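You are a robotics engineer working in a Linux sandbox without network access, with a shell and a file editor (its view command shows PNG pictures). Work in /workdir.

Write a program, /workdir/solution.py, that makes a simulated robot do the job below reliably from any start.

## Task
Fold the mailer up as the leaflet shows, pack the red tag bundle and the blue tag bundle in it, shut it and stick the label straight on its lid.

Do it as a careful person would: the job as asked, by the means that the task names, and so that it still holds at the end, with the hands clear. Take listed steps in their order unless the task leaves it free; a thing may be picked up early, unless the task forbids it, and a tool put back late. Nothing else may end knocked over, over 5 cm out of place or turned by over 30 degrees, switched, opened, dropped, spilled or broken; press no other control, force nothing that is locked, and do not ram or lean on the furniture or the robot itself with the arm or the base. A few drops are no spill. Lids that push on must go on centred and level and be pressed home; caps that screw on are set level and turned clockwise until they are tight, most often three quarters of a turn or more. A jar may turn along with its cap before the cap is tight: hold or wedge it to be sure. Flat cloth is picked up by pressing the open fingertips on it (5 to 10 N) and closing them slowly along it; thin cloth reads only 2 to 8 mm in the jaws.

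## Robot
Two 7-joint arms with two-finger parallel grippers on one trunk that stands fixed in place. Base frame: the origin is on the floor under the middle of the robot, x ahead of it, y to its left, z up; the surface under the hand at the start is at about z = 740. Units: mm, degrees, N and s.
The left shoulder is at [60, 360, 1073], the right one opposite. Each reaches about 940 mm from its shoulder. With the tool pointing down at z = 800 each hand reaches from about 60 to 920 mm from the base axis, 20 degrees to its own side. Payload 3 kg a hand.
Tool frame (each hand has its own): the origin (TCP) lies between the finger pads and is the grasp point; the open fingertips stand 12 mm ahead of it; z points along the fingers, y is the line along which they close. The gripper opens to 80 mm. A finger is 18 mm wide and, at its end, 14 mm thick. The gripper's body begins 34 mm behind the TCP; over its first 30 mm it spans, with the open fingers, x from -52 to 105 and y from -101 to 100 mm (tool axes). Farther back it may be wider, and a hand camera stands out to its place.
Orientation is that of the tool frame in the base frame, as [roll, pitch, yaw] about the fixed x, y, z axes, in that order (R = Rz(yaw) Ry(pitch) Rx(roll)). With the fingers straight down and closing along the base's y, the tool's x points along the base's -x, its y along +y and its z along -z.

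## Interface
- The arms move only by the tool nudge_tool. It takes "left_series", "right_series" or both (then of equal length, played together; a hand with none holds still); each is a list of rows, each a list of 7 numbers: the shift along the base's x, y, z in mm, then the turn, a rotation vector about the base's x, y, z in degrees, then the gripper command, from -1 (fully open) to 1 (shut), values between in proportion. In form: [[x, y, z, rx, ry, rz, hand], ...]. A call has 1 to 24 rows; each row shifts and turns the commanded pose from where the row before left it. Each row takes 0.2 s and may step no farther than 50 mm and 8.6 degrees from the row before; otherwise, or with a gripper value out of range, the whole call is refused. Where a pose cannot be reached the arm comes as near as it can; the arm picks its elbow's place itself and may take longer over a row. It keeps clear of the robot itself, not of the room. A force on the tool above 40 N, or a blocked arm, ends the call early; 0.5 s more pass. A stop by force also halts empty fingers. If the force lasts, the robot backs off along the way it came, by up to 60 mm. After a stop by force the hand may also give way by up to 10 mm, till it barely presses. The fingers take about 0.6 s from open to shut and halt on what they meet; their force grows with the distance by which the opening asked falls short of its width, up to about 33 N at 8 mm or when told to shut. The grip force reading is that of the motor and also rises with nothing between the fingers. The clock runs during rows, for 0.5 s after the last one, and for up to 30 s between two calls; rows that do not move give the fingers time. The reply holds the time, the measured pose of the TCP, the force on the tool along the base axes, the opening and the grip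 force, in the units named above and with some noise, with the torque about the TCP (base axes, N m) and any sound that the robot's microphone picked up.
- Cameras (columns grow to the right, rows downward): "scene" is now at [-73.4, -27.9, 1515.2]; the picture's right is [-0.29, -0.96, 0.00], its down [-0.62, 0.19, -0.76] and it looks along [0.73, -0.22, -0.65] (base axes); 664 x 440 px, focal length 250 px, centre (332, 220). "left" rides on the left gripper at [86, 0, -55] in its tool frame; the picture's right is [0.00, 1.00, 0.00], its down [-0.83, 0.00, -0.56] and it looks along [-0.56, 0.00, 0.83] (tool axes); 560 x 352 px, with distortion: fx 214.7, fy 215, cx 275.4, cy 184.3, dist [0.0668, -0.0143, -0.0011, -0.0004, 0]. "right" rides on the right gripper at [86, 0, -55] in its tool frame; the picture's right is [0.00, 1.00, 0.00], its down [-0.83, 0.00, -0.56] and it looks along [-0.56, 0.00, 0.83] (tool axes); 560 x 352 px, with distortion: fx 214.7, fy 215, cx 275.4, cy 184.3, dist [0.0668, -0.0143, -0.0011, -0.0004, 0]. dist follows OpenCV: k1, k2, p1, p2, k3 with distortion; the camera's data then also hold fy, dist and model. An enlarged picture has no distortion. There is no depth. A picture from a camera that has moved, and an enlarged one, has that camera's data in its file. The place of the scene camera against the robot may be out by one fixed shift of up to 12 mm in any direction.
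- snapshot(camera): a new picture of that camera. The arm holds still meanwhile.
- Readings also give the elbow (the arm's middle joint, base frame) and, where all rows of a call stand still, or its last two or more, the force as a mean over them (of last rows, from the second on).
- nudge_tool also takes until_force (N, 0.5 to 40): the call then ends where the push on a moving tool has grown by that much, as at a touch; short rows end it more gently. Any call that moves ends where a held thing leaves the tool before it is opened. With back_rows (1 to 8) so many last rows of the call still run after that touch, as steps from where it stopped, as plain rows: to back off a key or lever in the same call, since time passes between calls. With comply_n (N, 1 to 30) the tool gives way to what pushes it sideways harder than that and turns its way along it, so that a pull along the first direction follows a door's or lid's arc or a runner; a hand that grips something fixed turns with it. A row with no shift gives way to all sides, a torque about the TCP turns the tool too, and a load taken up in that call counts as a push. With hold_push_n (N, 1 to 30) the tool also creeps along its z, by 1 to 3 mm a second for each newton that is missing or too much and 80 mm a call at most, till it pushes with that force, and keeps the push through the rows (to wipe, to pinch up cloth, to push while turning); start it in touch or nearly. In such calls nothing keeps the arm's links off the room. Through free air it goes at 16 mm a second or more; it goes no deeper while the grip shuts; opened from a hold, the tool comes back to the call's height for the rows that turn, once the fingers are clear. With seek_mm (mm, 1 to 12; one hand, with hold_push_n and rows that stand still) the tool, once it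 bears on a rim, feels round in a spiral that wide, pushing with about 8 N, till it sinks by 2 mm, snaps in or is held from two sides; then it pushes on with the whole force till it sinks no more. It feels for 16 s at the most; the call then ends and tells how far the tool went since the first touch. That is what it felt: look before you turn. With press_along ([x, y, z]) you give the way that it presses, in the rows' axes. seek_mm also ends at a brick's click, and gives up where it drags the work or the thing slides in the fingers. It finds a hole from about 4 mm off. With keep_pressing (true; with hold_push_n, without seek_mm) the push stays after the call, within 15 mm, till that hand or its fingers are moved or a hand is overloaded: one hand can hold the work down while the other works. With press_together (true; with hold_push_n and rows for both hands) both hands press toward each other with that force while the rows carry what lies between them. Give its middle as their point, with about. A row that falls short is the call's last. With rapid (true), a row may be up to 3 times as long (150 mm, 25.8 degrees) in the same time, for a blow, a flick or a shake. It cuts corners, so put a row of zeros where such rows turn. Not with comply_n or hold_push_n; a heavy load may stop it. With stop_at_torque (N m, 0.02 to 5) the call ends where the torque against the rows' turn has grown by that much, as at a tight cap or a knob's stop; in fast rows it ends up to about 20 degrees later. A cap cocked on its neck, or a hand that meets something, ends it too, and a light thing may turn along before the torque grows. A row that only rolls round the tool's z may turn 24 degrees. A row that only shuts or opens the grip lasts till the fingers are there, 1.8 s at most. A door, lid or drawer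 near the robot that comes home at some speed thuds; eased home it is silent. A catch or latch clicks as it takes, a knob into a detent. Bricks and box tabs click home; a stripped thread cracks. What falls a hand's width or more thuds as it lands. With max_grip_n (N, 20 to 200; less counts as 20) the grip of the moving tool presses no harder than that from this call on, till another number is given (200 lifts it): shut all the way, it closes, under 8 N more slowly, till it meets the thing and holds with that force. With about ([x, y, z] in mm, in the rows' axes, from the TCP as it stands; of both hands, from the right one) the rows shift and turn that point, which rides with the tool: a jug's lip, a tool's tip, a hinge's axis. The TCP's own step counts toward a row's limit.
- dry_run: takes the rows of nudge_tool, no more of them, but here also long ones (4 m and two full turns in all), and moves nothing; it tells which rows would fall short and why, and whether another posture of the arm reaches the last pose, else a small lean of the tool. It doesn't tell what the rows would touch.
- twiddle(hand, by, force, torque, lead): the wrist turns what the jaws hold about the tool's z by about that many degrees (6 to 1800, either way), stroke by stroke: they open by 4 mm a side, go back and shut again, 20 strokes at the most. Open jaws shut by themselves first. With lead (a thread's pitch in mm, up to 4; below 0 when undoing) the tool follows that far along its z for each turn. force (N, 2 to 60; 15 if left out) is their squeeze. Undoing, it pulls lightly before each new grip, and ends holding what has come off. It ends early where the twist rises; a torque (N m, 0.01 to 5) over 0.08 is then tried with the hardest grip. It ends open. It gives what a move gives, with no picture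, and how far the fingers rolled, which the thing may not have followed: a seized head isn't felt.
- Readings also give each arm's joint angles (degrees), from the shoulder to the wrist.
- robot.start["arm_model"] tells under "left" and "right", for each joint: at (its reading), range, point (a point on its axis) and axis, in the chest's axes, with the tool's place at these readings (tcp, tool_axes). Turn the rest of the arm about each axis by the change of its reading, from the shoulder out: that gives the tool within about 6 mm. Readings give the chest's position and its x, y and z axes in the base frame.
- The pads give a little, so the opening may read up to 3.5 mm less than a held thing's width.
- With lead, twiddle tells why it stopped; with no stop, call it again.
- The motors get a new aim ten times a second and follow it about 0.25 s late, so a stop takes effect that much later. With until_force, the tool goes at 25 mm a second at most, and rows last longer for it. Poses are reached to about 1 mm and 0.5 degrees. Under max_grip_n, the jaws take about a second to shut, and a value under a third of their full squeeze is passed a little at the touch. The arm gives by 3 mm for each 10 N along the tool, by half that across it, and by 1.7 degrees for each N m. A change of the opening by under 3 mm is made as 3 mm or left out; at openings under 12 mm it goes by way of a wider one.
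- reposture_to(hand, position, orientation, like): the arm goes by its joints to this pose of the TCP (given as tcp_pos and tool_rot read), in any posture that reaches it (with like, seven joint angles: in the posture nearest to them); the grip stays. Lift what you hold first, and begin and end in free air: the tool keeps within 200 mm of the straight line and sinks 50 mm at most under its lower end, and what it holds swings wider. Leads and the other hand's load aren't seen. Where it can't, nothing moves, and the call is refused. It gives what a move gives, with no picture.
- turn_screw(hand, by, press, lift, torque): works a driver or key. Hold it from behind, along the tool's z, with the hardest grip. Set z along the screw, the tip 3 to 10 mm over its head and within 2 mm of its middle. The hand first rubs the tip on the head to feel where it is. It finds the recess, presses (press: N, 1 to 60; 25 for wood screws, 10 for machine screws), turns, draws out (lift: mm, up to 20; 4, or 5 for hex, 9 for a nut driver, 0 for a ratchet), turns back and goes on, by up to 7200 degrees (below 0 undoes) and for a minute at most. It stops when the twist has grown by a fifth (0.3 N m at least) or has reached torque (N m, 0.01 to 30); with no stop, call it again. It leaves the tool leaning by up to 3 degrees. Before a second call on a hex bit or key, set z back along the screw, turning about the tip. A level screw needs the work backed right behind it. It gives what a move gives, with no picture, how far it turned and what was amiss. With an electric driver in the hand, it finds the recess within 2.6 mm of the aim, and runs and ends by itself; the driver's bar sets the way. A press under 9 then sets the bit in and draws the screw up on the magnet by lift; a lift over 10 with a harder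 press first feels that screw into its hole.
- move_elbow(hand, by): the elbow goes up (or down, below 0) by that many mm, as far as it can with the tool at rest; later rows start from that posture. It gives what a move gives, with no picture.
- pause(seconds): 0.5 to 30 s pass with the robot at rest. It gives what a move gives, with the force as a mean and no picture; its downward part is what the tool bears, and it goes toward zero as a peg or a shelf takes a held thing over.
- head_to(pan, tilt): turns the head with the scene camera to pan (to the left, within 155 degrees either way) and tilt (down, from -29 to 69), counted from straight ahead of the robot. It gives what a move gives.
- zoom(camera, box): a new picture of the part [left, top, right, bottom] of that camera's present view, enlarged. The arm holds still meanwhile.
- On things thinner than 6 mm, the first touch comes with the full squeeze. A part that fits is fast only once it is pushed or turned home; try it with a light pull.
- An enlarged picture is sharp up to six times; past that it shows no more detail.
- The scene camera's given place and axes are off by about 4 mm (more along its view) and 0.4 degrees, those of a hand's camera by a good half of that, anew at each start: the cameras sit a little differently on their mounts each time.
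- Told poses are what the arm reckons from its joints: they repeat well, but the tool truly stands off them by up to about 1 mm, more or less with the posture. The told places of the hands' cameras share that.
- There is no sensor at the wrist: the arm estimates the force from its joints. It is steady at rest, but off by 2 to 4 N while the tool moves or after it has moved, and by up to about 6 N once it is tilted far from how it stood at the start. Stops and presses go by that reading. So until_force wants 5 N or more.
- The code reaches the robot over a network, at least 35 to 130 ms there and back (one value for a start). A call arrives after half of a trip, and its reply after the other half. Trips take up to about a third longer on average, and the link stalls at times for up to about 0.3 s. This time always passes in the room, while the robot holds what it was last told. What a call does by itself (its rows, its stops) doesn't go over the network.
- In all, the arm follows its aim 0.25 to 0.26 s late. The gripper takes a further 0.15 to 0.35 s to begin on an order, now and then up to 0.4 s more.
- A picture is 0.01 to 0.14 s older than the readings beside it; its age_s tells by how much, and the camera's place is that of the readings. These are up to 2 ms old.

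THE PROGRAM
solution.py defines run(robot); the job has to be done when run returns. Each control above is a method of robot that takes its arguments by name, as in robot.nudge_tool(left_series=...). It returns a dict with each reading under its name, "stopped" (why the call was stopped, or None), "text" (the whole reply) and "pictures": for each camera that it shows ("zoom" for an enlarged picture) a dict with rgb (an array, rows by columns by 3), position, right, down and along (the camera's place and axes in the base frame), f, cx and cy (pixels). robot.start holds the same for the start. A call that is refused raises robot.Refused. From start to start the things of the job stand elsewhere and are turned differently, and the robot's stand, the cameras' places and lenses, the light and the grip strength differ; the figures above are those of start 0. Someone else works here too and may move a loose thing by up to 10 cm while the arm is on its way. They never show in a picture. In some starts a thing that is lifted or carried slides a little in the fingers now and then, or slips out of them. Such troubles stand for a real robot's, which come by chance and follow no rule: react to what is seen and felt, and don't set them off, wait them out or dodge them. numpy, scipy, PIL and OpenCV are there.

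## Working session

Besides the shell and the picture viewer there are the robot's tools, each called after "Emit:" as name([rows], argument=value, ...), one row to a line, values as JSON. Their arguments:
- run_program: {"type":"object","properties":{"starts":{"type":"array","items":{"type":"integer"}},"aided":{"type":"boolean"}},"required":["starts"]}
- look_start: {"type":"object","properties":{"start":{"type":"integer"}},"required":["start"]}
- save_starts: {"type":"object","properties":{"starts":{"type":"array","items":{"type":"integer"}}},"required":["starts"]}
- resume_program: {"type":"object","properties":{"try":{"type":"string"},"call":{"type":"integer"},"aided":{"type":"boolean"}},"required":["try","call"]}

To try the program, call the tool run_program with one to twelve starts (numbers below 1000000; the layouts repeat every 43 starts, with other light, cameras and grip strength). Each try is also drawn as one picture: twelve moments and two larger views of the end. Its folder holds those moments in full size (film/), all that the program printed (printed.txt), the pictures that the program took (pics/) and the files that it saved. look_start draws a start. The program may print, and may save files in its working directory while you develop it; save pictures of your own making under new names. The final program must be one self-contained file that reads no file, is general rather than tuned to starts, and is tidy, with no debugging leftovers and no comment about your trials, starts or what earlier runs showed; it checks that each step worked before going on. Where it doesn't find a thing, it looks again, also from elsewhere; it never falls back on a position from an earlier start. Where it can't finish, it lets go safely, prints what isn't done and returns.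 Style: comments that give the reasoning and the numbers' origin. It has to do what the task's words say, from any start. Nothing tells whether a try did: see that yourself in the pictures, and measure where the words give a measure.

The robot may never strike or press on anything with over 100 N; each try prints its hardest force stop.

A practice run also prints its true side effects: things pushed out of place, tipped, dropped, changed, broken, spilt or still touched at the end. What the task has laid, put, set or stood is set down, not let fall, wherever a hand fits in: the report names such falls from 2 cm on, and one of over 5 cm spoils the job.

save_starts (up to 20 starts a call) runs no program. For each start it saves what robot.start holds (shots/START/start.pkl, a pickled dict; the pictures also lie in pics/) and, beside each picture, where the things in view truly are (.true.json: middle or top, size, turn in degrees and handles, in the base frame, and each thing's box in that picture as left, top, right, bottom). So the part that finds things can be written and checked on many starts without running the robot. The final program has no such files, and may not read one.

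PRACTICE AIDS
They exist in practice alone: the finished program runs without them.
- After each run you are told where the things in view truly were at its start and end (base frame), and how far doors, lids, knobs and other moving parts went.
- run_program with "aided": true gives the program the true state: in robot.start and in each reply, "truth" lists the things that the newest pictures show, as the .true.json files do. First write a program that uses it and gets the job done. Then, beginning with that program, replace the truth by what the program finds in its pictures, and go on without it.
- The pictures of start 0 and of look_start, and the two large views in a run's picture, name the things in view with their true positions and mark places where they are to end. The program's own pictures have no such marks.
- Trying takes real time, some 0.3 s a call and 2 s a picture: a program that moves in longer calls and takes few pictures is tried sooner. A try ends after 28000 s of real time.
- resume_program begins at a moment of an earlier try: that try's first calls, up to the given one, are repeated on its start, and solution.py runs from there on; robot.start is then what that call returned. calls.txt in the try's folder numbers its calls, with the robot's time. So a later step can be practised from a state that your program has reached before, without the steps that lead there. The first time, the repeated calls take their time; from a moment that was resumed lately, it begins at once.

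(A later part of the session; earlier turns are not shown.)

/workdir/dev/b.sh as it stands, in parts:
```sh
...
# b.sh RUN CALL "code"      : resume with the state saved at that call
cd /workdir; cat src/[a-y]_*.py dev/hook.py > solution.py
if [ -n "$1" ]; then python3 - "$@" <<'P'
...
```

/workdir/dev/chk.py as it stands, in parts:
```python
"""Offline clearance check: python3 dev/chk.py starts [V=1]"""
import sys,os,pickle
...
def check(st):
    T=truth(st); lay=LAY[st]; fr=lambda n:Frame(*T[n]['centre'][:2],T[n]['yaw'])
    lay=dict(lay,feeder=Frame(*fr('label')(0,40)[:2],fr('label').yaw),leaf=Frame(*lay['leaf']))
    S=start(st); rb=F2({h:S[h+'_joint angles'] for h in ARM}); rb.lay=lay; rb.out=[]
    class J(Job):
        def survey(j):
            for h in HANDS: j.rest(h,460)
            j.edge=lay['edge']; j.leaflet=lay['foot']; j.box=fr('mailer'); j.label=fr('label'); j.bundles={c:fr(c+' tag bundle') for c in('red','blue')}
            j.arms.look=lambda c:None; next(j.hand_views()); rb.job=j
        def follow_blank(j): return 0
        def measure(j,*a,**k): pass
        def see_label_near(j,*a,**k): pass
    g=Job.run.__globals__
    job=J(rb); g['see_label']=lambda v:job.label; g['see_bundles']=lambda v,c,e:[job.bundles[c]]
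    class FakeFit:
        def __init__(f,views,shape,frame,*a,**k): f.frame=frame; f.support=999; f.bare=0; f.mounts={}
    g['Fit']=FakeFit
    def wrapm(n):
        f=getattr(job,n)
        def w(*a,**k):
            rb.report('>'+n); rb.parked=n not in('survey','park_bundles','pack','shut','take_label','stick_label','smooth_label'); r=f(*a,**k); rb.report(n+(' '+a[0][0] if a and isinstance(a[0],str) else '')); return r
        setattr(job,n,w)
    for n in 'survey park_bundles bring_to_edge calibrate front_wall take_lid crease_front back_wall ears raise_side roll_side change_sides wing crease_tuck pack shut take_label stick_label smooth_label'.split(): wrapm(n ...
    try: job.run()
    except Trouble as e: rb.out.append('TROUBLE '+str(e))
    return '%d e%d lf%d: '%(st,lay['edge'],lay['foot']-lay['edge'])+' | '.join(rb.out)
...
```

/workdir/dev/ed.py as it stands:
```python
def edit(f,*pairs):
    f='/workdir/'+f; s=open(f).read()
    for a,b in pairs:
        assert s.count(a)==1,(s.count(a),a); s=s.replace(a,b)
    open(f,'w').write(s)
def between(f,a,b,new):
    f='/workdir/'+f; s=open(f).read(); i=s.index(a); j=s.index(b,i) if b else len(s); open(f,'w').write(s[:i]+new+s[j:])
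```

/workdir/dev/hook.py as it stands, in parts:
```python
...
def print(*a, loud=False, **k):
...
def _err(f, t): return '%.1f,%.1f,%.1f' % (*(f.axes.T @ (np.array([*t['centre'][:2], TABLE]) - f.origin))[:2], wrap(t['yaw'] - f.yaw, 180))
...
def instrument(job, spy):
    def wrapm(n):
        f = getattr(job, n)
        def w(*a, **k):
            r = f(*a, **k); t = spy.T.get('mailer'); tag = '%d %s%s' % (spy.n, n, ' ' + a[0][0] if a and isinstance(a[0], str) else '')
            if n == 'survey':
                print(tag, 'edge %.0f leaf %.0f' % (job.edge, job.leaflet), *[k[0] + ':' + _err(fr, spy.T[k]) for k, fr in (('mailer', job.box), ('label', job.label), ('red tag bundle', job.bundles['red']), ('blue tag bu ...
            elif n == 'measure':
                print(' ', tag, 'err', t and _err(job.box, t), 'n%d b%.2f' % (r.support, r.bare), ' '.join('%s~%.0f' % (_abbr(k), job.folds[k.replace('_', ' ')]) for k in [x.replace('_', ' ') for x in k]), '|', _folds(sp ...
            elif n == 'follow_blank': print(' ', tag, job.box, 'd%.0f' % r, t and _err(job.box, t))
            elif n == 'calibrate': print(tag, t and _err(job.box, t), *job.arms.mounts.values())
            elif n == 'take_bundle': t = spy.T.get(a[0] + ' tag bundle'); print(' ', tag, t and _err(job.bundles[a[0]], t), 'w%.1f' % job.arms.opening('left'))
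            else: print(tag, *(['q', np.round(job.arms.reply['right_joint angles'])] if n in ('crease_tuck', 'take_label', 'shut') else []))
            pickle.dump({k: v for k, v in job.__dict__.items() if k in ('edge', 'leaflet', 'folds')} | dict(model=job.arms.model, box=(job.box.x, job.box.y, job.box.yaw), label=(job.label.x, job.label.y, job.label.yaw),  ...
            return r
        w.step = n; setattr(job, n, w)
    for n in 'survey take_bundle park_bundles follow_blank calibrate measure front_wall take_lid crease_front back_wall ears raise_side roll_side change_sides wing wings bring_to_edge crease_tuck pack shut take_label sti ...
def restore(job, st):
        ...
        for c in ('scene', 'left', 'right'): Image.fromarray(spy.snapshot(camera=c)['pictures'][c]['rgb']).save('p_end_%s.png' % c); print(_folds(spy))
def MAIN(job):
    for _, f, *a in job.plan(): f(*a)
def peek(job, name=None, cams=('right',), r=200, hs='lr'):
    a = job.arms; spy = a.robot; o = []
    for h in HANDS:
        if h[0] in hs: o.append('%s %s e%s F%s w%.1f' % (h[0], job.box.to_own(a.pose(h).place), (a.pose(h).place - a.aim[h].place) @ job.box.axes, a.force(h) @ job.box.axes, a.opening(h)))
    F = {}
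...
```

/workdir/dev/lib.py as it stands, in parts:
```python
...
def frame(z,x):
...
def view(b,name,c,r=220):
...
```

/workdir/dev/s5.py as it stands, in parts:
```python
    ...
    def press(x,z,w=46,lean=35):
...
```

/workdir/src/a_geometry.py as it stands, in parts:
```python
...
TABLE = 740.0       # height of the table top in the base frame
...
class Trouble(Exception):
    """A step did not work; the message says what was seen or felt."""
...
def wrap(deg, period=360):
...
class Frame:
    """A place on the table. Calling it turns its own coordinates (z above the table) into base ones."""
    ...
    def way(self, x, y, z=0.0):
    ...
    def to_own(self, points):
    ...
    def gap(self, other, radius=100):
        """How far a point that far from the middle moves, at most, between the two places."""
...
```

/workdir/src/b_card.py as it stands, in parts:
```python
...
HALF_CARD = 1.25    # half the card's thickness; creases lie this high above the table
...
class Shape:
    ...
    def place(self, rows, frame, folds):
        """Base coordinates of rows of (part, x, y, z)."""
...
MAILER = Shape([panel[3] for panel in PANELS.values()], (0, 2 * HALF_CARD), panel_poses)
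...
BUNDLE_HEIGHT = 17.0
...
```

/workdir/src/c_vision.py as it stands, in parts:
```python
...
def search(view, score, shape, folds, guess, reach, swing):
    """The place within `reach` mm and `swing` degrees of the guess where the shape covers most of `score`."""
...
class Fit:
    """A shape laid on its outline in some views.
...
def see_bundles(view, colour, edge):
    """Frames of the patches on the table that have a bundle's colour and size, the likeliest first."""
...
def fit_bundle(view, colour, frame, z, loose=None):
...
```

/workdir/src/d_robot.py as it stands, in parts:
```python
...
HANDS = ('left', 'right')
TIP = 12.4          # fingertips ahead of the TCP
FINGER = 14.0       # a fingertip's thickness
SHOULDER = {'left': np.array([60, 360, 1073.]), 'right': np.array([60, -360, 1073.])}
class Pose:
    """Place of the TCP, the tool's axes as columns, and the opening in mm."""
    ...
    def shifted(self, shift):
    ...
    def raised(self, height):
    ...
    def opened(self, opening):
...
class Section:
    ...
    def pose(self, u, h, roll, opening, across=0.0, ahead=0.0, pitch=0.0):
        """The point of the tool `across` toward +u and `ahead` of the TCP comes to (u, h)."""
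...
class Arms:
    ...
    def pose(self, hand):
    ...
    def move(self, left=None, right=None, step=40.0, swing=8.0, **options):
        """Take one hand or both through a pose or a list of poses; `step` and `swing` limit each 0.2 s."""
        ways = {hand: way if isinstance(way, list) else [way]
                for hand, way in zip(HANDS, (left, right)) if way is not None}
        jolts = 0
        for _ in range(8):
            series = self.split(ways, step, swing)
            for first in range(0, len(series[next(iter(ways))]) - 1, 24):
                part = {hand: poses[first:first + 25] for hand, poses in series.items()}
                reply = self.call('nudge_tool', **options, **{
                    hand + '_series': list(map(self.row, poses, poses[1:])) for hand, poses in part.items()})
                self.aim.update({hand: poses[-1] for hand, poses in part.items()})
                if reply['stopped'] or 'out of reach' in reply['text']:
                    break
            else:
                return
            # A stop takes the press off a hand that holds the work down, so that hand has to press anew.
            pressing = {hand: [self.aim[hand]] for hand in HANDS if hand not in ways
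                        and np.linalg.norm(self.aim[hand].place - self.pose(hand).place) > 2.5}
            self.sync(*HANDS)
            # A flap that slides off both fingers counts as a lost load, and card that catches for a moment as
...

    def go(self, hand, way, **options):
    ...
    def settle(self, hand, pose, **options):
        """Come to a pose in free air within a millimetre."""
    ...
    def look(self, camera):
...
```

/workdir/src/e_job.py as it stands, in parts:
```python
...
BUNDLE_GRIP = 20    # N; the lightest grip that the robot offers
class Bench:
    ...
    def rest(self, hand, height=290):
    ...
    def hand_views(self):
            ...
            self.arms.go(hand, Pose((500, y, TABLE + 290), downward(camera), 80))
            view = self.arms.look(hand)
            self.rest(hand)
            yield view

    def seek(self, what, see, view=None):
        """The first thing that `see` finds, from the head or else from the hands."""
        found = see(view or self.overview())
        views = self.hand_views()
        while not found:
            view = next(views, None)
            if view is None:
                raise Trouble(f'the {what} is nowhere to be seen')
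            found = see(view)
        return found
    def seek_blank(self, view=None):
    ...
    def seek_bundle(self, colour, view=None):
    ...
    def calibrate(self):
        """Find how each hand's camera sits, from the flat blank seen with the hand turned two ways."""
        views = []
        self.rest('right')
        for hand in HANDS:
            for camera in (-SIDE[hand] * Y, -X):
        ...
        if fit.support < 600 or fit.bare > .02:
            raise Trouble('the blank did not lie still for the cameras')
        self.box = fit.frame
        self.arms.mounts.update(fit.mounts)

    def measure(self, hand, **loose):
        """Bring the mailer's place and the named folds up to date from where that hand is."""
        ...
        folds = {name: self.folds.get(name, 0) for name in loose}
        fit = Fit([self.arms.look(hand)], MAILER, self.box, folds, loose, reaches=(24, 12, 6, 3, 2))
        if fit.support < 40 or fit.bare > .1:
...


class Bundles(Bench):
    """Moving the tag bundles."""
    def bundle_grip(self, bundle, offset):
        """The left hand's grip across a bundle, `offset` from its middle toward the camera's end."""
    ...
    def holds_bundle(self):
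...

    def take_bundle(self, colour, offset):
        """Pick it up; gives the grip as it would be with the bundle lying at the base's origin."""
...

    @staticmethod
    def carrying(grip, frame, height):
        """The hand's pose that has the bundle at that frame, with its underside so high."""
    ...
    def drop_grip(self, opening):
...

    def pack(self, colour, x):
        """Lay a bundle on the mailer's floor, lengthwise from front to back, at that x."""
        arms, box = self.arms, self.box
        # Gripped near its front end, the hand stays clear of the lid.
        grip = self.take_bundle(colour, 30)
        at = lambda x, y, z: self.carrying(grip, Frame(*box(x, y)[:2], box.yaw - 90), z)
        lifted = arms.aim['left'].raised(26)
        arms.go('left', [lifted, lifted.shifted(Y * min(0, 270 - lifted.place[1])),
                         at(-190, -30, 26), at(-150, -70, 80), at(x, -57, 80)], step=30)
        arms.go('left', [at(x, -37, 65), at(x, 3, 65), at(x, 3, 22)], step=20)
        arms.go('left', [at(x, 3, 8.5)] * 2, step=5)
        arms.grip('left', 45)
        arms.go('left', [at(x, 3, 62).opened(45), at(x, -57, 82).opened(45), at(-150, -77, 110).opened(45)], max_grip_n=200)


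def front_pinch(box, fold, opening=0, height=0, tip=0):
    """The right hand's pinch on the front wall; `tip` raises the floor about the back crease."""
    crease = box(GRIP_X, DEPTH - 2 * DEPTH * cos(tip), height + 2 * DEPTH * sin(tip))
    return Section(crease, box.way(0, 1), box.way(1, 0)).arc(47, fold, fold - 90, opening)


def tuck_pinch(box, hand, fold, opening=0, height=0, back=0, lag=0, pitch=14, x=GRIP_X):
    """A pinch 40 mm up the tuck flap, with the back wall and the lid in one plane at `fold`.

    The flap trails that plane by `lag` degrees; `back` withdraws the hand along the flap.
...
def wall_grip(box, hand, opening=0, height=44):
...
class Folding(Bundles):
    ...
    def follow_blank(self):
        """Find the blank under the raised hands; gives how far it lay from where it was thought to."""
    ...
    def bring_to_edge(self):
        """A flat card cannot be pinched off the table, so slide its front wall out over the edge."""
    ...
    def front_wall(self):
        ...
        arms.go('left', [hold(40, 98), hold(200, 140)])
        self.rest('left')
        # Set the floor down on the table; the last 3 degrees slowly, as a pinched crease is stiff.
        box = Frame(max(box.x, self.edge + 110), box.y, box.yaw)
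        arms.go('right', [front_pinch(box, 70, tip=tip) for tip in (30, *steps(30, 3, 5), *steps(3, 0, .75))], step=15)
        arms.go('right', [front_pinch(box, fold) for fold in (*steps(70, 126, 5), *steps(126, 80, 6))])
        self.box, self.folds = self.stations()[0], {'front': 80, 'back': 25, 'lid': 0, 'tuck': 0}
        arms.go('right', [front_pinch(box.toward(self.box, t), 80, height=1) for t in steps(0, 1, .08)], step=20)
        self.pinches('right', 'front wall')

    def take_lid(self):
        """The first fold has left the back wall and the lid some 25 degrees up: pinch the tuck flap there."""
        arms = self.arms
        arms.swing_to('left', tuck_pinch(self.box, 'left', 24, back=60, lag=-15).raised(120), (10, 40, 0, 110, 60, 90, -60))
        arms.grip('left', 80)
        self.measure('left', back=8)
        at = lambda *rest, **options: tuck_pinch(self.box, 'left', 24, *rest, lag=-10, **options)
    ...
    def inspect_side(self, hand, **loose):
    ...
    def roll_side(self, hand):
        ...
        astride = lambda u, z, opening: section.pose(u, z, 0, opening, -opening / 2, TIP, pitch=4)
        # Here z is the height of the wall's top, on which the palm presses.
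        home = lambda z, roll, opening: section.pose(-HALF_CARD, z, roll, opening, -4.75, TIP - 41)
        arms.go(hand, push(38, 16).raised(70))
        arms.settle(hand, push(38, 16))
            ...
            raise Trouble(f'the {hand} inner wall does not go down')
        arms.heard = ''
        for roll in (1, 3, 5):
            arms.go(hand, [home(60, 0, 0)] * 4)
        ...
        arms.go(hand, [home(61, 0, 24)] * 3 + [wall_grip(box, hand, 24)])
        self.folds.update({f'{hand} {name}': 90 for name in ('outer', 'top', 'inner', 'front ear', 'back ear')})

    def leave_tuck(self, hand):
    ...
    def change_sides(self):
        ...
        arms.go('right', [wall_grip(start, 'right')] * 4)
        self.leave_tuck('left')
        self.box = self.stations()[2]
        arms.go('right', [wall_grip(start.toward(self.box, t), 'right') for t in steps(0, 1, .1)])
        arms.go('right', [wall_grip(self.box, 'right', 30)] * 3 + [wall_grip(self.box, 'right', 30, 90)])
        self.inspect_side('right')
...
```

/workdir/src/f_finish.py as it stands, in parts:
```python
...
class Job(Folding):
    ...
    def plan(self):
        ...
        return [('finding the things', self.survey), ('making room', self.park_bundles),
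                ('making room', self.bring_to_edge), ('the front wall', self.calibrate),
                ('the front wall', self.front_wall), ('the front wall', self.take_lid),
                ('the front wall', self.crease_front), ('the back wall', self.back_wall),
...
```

Emit:
resume_program(try="runs/110_start34", call=199, aided=true)

```text
start 34: the program ran to its end; ended at 459 s after 30 calls; force stops 0; side effects: order box flap is still touched; picture: runs/125_start34/film.png
truly, at the start (base frame, mm): mailer middle [488.0, -69.0, 741.0], turned -65.0 degrees; red tag bundle middle [451.0, 339.0, 748.0], turned 71.0 degrees; mailer inside top [492.0, -68.0, 743.0], turned -65.0 degrees; blue tag bundle middle [739.0, 232.0, 748.0], turned 16.0 degrees; label middle [650.0, -268.0, 815.0], turned -83.0 degrees; label feeder middle [690.0, -263.0, 777.0], turned -83.0 degrees; mailer left lid wing middle [597.0, 88.0, 741.0], turned to 0.0 degrees (shut 90.0, open 0.0); mailer right inner wall middle [564.0, -233.0, 741.0], turned to 0.0 degrees (shut 90.0, open 0.0); mailer left back ear middle [517.0, 63.0, 741.0], turned to 0.0 degrees (shut 90.0, open 0.0); mailer right wall top middle [550.0, -205.0, 741.0], turned to 0.0 degrees (shut 90.0, open 0.0); mailer left inner wall middle [413.0, 94.0, 741.0], turned to 0.0 degrees (shut 90.0, open 0.0); mailer right outer wall middle [537.0, -176.0, 741.0], turned to -0.0 degrees (shut 90.0, open 0.0); mailer left wall top middle [426.0, 66.0, 741.0], turned to 0.0 degrees (shut 90.0, open 0.0); mailer right back ear middle [607.0, -134.0, 741.0], turned to 0.0 degrees (shut 90.0, open 0.0); mailer left outer wall middle [439.0, 37.0, 741.0], turned to -0.0 degrees (shut 90.0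, open 0.0); head plate middle [540.0, 497.0, 758.0], turned 0.0 degrees
truly, at the end (base frame, mm): mailer middle [597.0, 12.0, 742.0], turned -108.0 degrees; red tag bundle middle [707.0, 340.0, 748.0], turned 180.0 degrees; mailer inside top [601.0, 11.0, 743.0], turned -108.0 degrees; blue tag bundle middle [710.0, 420.0, 748.0], turned 0.0 degrees; label middle [650.0, -268.0, 815.0], turned -83.0 degrees; mailer left inner wall middle [622.0, 90.0, 771.0], turned to 89.4 degrees (shut 90.0, open 0.0); mailer left outer wall middle [624.0, 97.0, 770.0], turned to 89.5 degrees (shut 90.0, open 0.0); mailer left front ear middle [594.0, 103.0, 769.0], turned to 89.5 degrees (shut 90.0, open 0.0); mailer left wall top middle [623.0, 93.0, 799.0], turned to 89.9 degrees (shut 90.0, open 0.0); mailer tuck flap middle [640.0, -2.0, 928.0], turned to -2.7 degrees (shut 90.0, open 0.0); mailer front wall middle [545.0, 29.0, 770.0], turned to 89.4 degrees (shut 90.0, open 0.0); mailer right lid wing middle [614.0, -96.0, 852.0], turned to -1.3 degrees (shut 90.0, open 0.0); mailer lid middle [644.0, -3.0, 851.0], turned to 4.0 degrees (shut 90.0, open 0.0); mailer back wall middle [648.0, -4.0, 770.0], turned to 90.1 degrees (shut 90.0, open 0.0); mailer right wall top middle [570.0, -69.0, 799.0], turned to 89.0 degrees (shut 90.0, open 0.0); mailer right inner wall middle [571.0, -65.0, 771.0], turned to 90.3 degrees (shut 90.0, open 0.0)
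truly, parts that move: mailer left lid wing turns from 90 (shut) to 0 (open) degrees: 0 at the start, -1.3 to 0 on the way, -1.3 at the end; mailer right inner wall turns from 90 (shut) to 0 (open) degrees: 0 at the start, 0 to 90.3 on the way, 90.3 at the end; mailer left back ear turns from 90 (shut) to 0 (open) degrees: 0 at the start, 0 to 90 on the way, 89.5 at the end; mailer right wall top turns from 90 (shut) to 0 (open) degrees: 0 at the start, 0 to 89.1 on the way, 89 at the end; mailer left inner wall turns from 90 (shut) to 0 (open) degrees: 0 at the start, 0 to 105.3 on the way, 89.4 at the end; mailer right outer wall turns from 90 (shut) to 0 (open) degrees: -0 at the start, -0 to -0 on the way, -0 at the end; mailer left wall top turns from 90 (shut) to 0 (open) degrees: 0 at the start, 0 to 99.5 on the way, 89.9 at the end; mailer right back ear turns from 90 (shut) to 0 (open) degrees: 0 at the start, 0 to 89.5 on the way, 89.5 at the end
  shut z30.8 e1.8 F [-0.  -1.6  2.1] w9.4 O90.0 T75.0 I105.3 tab82.1 b89.2 f89.1 l5.3
  w11.5 z30.9 e1.9 F [ 3.1  0.5 -1.8] w11.3 O89.6 T79.2 I100.0 tab80.9 b89.2 f89.1 l4.5
  w11.0 z31.0 e2.0 F [ 3.3  0.2 -1.9] w11.3 O89.6 T79.7 I99.4 tab80.8 b89.3 f89.1 l4.3
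   !212 ['heard: click, click']
  w10.5 z31.0 e2.0 F [ 2.6  0.  -2.1] w10.5 O89.6 T80.4 I98.8 tab80.9 b89.3 f89.1 l4.2
  w10.0 z31.2 e2.2 F [ 3.5  0.4 -1.8] w10.5 O89.6 T80.4 I98.8 tab80.9 b89.6 f89.2 l3.7
  w9.5 z31.1 e2.1 F [ 2.4 -0.1 -2.2] w9.8 O89.7 T81.1 I99.2 tab82.0 b89.8 f89.3 l3.6
  w9.0 z30.3 e1.3 F [ 1.   0.5 -2.6] w9.4 O90.0 T82.4 I98.0 tab82.1 b89.8 f89.3 l3.8
  w10.4 z31.5 e2.5 F [ 1.1 -0.3 -1.3] w10.5 O89.6 T82.4 I96.8 tab80.9 b89.9 f89.4 l3.8
  press z25.5 e9.5 F [-1.2 -5.8 16.6] w10.9 O90.1 T89.7 I90.6 tab81.9 b90.0 f89.4 l4.1
  open+press z25.4 e12.5 F [-1.7 -7.1 21.8] w13.7 O90.5 T90.7 I89.7 tab82.0 b90.1 f89.4 l4.1
  light z25.4 e4.4 F [-0.7 -1.9  7.3] w13.7 O90.4 T90.7 I89.7 tab82.0 b90.1 f89.4 l4.1
  end z27.2 e0.2 F [ 1.3 -0.5 -4.2] w23.4 O89.5 T89.9 I89.4 tab80.9 b90.1 f89.4 l4.0
```

```bash
cd /workdir; cat > /tmp/e.py <<'E'
exec(open('/workdir/dev/ed.py').read())
f='src/e_job.py'
edit(f,("""        # Here z is the height of the wall's top, on which the palm presses.
        home = lambda z, roll, opening: section.pose(-HALF_CARD, z, roll, opening, -4.75, TIP - 41)
""","""        # Here z is the height of the palm, which meets the wall's top at 61 mm and presses with 20 N at 48.
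        home = lambda z, opening: section.pose(3.5, z, 0, opening, ahead=-PALM)
"""))
between(f,"        arms.heard = ''\n        for roll in (1, 3, 5)","        self.folds.update({f'{hand} {name}'","""        # The slots leave the tabs 1.4 mm of play, and under a load the tabs do not slide. So the jaws shut to
        # centre the wall, set the tabs over the slots with an opening near 11 mm, and only then does the palm press.
        arms.heard = ''
        for opening in (11, 10.4, 11.6, 9.8, 0, 11, 12.2, 10.4):
            arms.go(hand, [home(63, 0)] * 4 + [home(63, 15)] * 3 + [home(63, opening)] * 5)
            arms.go(hand, [home(z, opening) for z in (60, 57, 55, 53, 51, 50, 50)]
                    + [home(z, 14) for z in (50, 50, 50, 49.5, 49, 48, 48, 53, 58, 63)])
            if arms.heard.count('click') >= 2:
                break
        else:
            raise Trouble(f"the {hand} wall's tabs do not click into the floor")
        arms.go(hand, [home(66, 24)] * 3 + [wall_grip(box, hand, 24)])
""")
edit('src/d_robot.py',("FINGER = 14.0 ","PALM = 34.0         # the gripper's body behind the TCP\nFINGER = 14.0 "))
between(f,"        fit = Fit([self.arms.look(hand)], MAILER, self.box, folds, loose","class Bundles","""        view = self.arms.look(hand)
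        fit = Fit([view], MAILER, self.box, folds, loose, reaches=(24, 12, 6, 3, 2))
        if fit.support < 90 or fit.bare > .03:      # it may have been moved: try from where most card shows, too
            start, _ = search(view, view.card - view.table.astype(float), MAILER, folds, self.box, 130, 40)
            other = Fit([view], MAILER, start, folds, loose, reaches=(24, 12, 6, 3, 2))
            fit = max(fit, other, key=lambda f: f.support * (1 - 5 * f.bare))
        if fit.support < 40 or fit.bare > .1:
            raise Trouble('the mailer is not as it should be by now')
        self.box, self.folds = fit.frame, fit.folds
        return fit


""")
between(f,"    def take_bundle","    @staticmethod\n    def carrying","""    def close_in(self, colour, offset):
        \"\"\"Come down over a bundle in two stages, looking at each, until it lies where it was last seen.\"\"\"
        heights = [120, 40]
        for _ in range(10):
            self.arms.settle('left', self.bundle_grip(self.bundles[colour], offset).raised(heights[0]))
            last = self.bundles[colour]
            near = [frame for frame in see_bundles(self.arms.look('left'), colour, self.edge) if frame.gap(last, 0) < 150]
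            if near:
                self.bundles[colour] = Frame(near[0].x, near[0].y, last.yaw + wrap(near[0].yaw - last.yaw, 180))
            elif heights[0] == 120:
                self.seek_bundle(colour)
            if near and self.bundles[colour].gap(last, 46) < heights.pop(0) / 5:
                if not heights:
                    return
            else:
                heights = [120, 40]
                self.arms.go('left', self.arms.aim['left'].raised(max(0, TABLE + 137 - self.arms.aim['left'].place[2])))
        raise Trouble(f'the {colour} bundle does not show under the hand')

    def take_bundle(self, colour, offset):
        \"\"\"Pick it up; gives the grip as it would be with the bundle lying at the base's origin.\"\"\"
        arms = self.arms
        for _ in range(4):
            self.close_in(colour, offset)
            bundle = self.bundles[colour]
            grip = self.bundle_grip(bundle, offset)
            with contextlib.suppress(Trouble):      # a finger that lands on it shows in the opening below
                arms.go('left', [grip.raised(25), grip, grip], step=10)
                arms.grip('left', 0, 5, max_grip_n=BUNDLE_GRIP)
            if self.holds_bundle():
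                own = Frame(bundle.x, bundle.y, bundle.yaw + 180 * (grip.axes[:, 0] @ bundle.way(1, 0) < 0))
                return Pose(own.to_own(grip.place), own.axes.T @ grip.axes, 0)
            self.drop_grip(70)
        raise Trouble(f'the {colour} bundle could not be gripped')

""")
E
python3 /tmp/e.py; sed -n '/def front_wall/,/def take_lid/p' src/e_job.py | head -12; grep -h "measure" runs/109_start9/log.txt runs/110_start1/log.txt runs/110_start34/log.txt 2>/dev/null | sed 's/|.*//' | head -60
```

```text
    def front_wall(self):
        """Hook the front wall up from below, pinch it, crease it, and take the blank to the first station."""
        arms, box = self.arms, self.box
        section = Section(box(GRIP_X, DEPTH), box.way(0, 1), box.way(1, 0))
        hook = lambda fold, out=0: section.arc(165 + out, fold, np.interp(fold, (0, 9), (-21, -27)), 56, -28, TIP - 15)
        hold = lambda z, y=88: Pose(box(-48, y, z), downward(box.way(0, -1), box.way(0, 1), 35), 80)
        arms.swing_to('left', hold(200, 140), (-22, 56, 50, 105, -25, 72, 30))
        arms.swing_to('right', hook(-1, 15).raised(170), (15, 40, 40, 133, -105, 40, 52))
        arms.move(left=[hold(26)] * 2, right=[hook(-1, 15).raised(30)] + [hook(-1, 15)] * 2)
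        arms.sync(*HANDS)
        arms.move(left=[hold(13)] * 2, right=[hook(-1)] * 2, step=6)
        # With the back wall held down, floor and front wall rise as one, till the jaws can close on them.
  93 measure l err -1.5,2.4,0.3 n193 b0.00 B~22 
  112 measure r err 0.5,0.9,-0.2 n153 b0.01 RFE~-26 LFE~-30 
  121 measure r err -1.6,1.4,-0.3 n211 b0.01  
  136 measure r err -2.1,0.5,-0.3 n215 b0.00 RBE~74 RFE~86 
  145 measure r err -2.1,0.9,-0.4 n176 b0.00 RO~42 
  163 measure r err -0.8,0.3,-0.8 n216 b0.00  
  167 measure l err -3.1,-1.1,0.2 n196 b0.01  
  182 measure l err -3.2,-1.9,0.0 n228 b0.00 LBE~72 LFE~71 
  191 measure l err -1.5,-1.9,-0.7 n149 b0.00 LO~47 
  206 measure l err -0.5,-1.7,-0.6 n171 b0.01  
  217 measure r err -1.6,0.7,-0.3 n163 b0.00  
  259 measure r err -0.4,0.3,-0.5 n159 b0.00 L~-13 T~59 
  274 measure r err -1.8,0.5,-0.6 n276 b0.00 L~86 
  91 measure l err 1.8,-0.2,-0.2 n209 b0.00 B~21 
  110 measure r err -1.9,2.0,0.3 n260 b0.01 RFE~-32 LFE~-33 
  119 measure r err -1.7,2.5,-0.2 n253 b0.00  
  134 measure r err -1.6,1.7,-0.2 n285 b0.00 RBE~73 RFE~85 
  143 measure r err -2.1,2.4,0.1 n214 b0.00 RO~43 
  171 measure r err -2.8,0.7,-0.0 n193 b0.00  
  175 measure l err -1.6,1.6,0.1 n205 b0.00  
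  190 measure l err -3.2,1.2,0.1 n216 b0.00 LBE~72 LFE~84 
  199 measure l err -1.8,1.5,-0.1 n196 b0.01 LO~47 
  224 measure l err -1.1,1.2,0.1 n171 b0.00  
  235 measure r err -2.8,0.8,-0.2 n141 b0.00  
  277 measure r err -2.4,1.7,-0.6 n137 b0.00 L~-11 T~59 
TROUBLE 287 the right and left hand stopped: stopped in row 8 (right hand): the force on the tool passed its limit at 40 N (the readings are from after the stop); the commanded pose is now the measured one [('shut', 1285)]
```

```bash
cd /workdir; cat > /tmp/e.py <<'E'
exec(open('/workdir/dev/ed.py').read())
f='src/e_job.py'
between(f,"    def close_in","    def take_bundle","""    def sight_bundle(self, colour, offset, height):
        \"\"\"Look at a bundle from that height over its grip; tells whether it lies where it was last seen.\"\"\"
        last = self.bundles[colour]
        self.arms.settle('left', self.bundle_grip(last, offset).raised(height))
        near = [frame for frame in see_bundles(self.arms.look('left'), colour, self.edge) if frame.gap(last, 0) < 150]
        if near:
            self.bundles[colour] = Frame(near[0].x, near[0].y, last.yaw + wrap(near[0].yaw - last.yaw, 180))
        elif height > 100:
            self.seek_bundle(colour)
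        return bool(near) and self.bundles[colour].gap(last, 46) < height / 4

""")
edit(f,("""        for _ in range(4):
            self.close_in(colour, offset)
""","""        for _ in range(8):
            if not (self.sight_bundle(colour, offset, 120) and self.sight_bundle(colour, offset, 40)):
                continue
"""),
('''        """Find how each hand's camera sits, from the flat blank seen with the hand turned two ways."""''',
 '''        """Find how each hand's camera sits, from the flat blank seen with the hand turned two ways.

        Tells whether the blank lay still meanwhile.
        """'''),
("""            raise Trouble('the blank did not lie still for the cameras')
        self.box = fit.frame
        self.arms.mounts.update(fit.mounts)
""","""            return False
        self.box = fit.frame
        self.arms.mounts.update(fit.mounts)
        return True
"""),
('''    def front_wall(self):
        """Hook the front wall up from below, pinch it, crease it, and take the blank to the first station."""
''','''    def hook_front(self):
        """Hook the front wall up from below and pinch it; tells whether the blank was still in place for that."""
'''),
("""        arms.move(left=[hold(26)] * 2, right=[hook(-1, 15).raised(30)] + [hook(-1, 15)] * 2)
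""","""        arms.move(left=[hold(45)] * 2, right=[hook(-1, 15).raised(45)] * 2)
        if self.follow_blank() > 9:
            arms.move(**{hand: arms.aim[hand].raised(130) for hand in HANDS})
            return False
        arms.move(left=[hold(26)] * 2, right=[hook(-1, 15)] * 2, step=20)
"""),
("""        self.rest('left')
        # Set the floor down""","""        self.rest('left')
        return True

    def get_hold(self):
        for _ in range(4):
            self.bring_to_edge()
            if self.calibrate() and self.hook_front():
                return
            self.seek_blank()
        raise Trouble("the blank does not stay at the table's edge")

    def front_wall(self):
        \"\"\"Crease the pinched front wall and take the blank by it to the first station.\"\"\"
        arms, box = self.arms, self.box
        # Set the floor down"""),
("""            return False
        arms.move(left=[hold(26)]""","""            return False
        self.box = box
        arms.move(left=[hold(26)]"""))
between(f,"    def pack","def front_pinch","""    def pack(self, colour, x):
        \"\"\"Lay a bundle on the mailer's floor, lengthwise from front to back, at that x.\"\"\"
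        arms = self.arms
        # Gripped near its front end, the hand stays clear of the lid.
        grip = self.take_bundle(colour, 30)
        place = lambda x, y: Frame(*self.box(x, y)[:2], self.box.yaw - 90)
        at = lambda x, y, z: self.carrying(grip, place(x, y), z)
        lifted = arms.aim['left'].raised(26)
        arms.go('left', [lifted, lifted.shifted(Y * min(0, 270 - lifted.place[1])),
                         at(-190, -30, 26), at(-150, -70, 80), at(x, -57, 80), at(x, -57, 80)], step=30)
        self.measure('left')
        self.in_hand(colour, place(x, -57), 80)
        arms.go('left', [at(x, -37, 65), at(x, 3, 65), at(x, 3, 22)], step=20)
        arms.go('left', [at(x, 3, 8.5)] * 2, step=5)
        arms.grip('left', 45)
        arms.go('left', [at(x, 3, 62).opened(45)] * 2, max_grip_n=200)
        self.arms.look('left')
        arms.go('left', [at(x, -57, 82).opened(45), at(-150, -77, 110).opened(45)])

    def in_hand(self, colour, frame, z):
        return fit_bundle(self.arms.look('left'), colour, frame, z + BUNDLE_HEIGHT, {'tip': 10, 'z': 3})


""")
f='src/f_finish.py'
edit(f,("""                ('making room', self.bring_to_edge), ('the front wall', self.calibrate),
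""","""                ('the front wall', self.get_hold),
"""),("""        self.leave_tuck('left')

    def plan""","""        self.leave_tuck('left')
        self.inspect_side('right', right_wing=15, left_wing=15, lid=10)

    def plan"""))
edit('dev/hook.py',("front_wall take_lid","hook_front get_hold in_hand front_wall take_lid"),
("            elif n == 'follow_blank'","""            elif n == 'in_hand':
                t = spy.fresh.get(a[0] + ' tag bundle'); print(' ', tag, 'fit-pred', a[1].to_own(r.frame.origin)[:2], '%.1f' % wrap(r.frame.yaw - a[1].yaw), {k: round(v, 1) for k, v in r.folds.items()}, r.support, 'true-pred', t and (_err(a[1], t), t['centre'][2] - TABLE, t.get('tilt')))
            elif n == 'follow_blank'"""),
("""def MAIN(job):
    for _, f, *a in job.plan(): f(*a)""","""def MAIN(job):
    for _, f, *a in job.plan(): f(*a)
    summary(job)
def summary(job):
    spy = job.arms.robot; Image.fromarray(job.arms.look('right').data['rgb']).save('p_final.png'); T = spy.T; lid = T['mailer lid']; b = Frame(*lid['centre'][:2], job.box.yaw)
    print('END lid', lid['now'], 'label', _err(b, T['label']), T['label']['foot_top_z'], loud=True)"""))
edit('dev/chk.py',("def follow_blank(j): return 0","def follow_blank(j): return 0\n        def in_hand(j,*a): pass"),("calibrate front_wall","calibrate hook_front front_wall"))
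E
python3 /tmp/e.py; OMP_NUM_THREADS=1 python3 dev/chk.py 6,9 | cut -c1-600; dev/b.sh
```

```text
6 e285 lf480: ears r:gap 30 hand/flange | ears l:gap 30 flange/hand | >crease_tuck:r 0@3,err 202 | crease_tuck:r 0@3 | take_label:r 6@5,feeder 13
9 e435 lf432: ears r:gap 30 hand/flange | ears l:gap 30 flange/hand | >crease_tuck:r 0@5,err 156 | crease_tuck:r 0@5 | pack b:plate 3 | take_label:feeder 13
```

```bash
cd /workdir; sed -i "s/self.inspect_side('right', right_wing=15/self.inspect_side('left', right_wing=15/" src/f_finish.py; OMP_NUM_THREADS=1 python3 dev/chk.py 6,9 | cut -c1-600; dev/b.sh
```

```text
6 e285 lf480: ears r:gap 30 hand/flange | ears l:gap 30 flange/hand | crease_tuck:r 6@6 | take_label:r 6@5,feeder 13
9 e435 lf432: ears r:gap 30 hand/flange | ears l:gap 30 flange/hand | pack b:plate 3 | take_label:feeder 13
```

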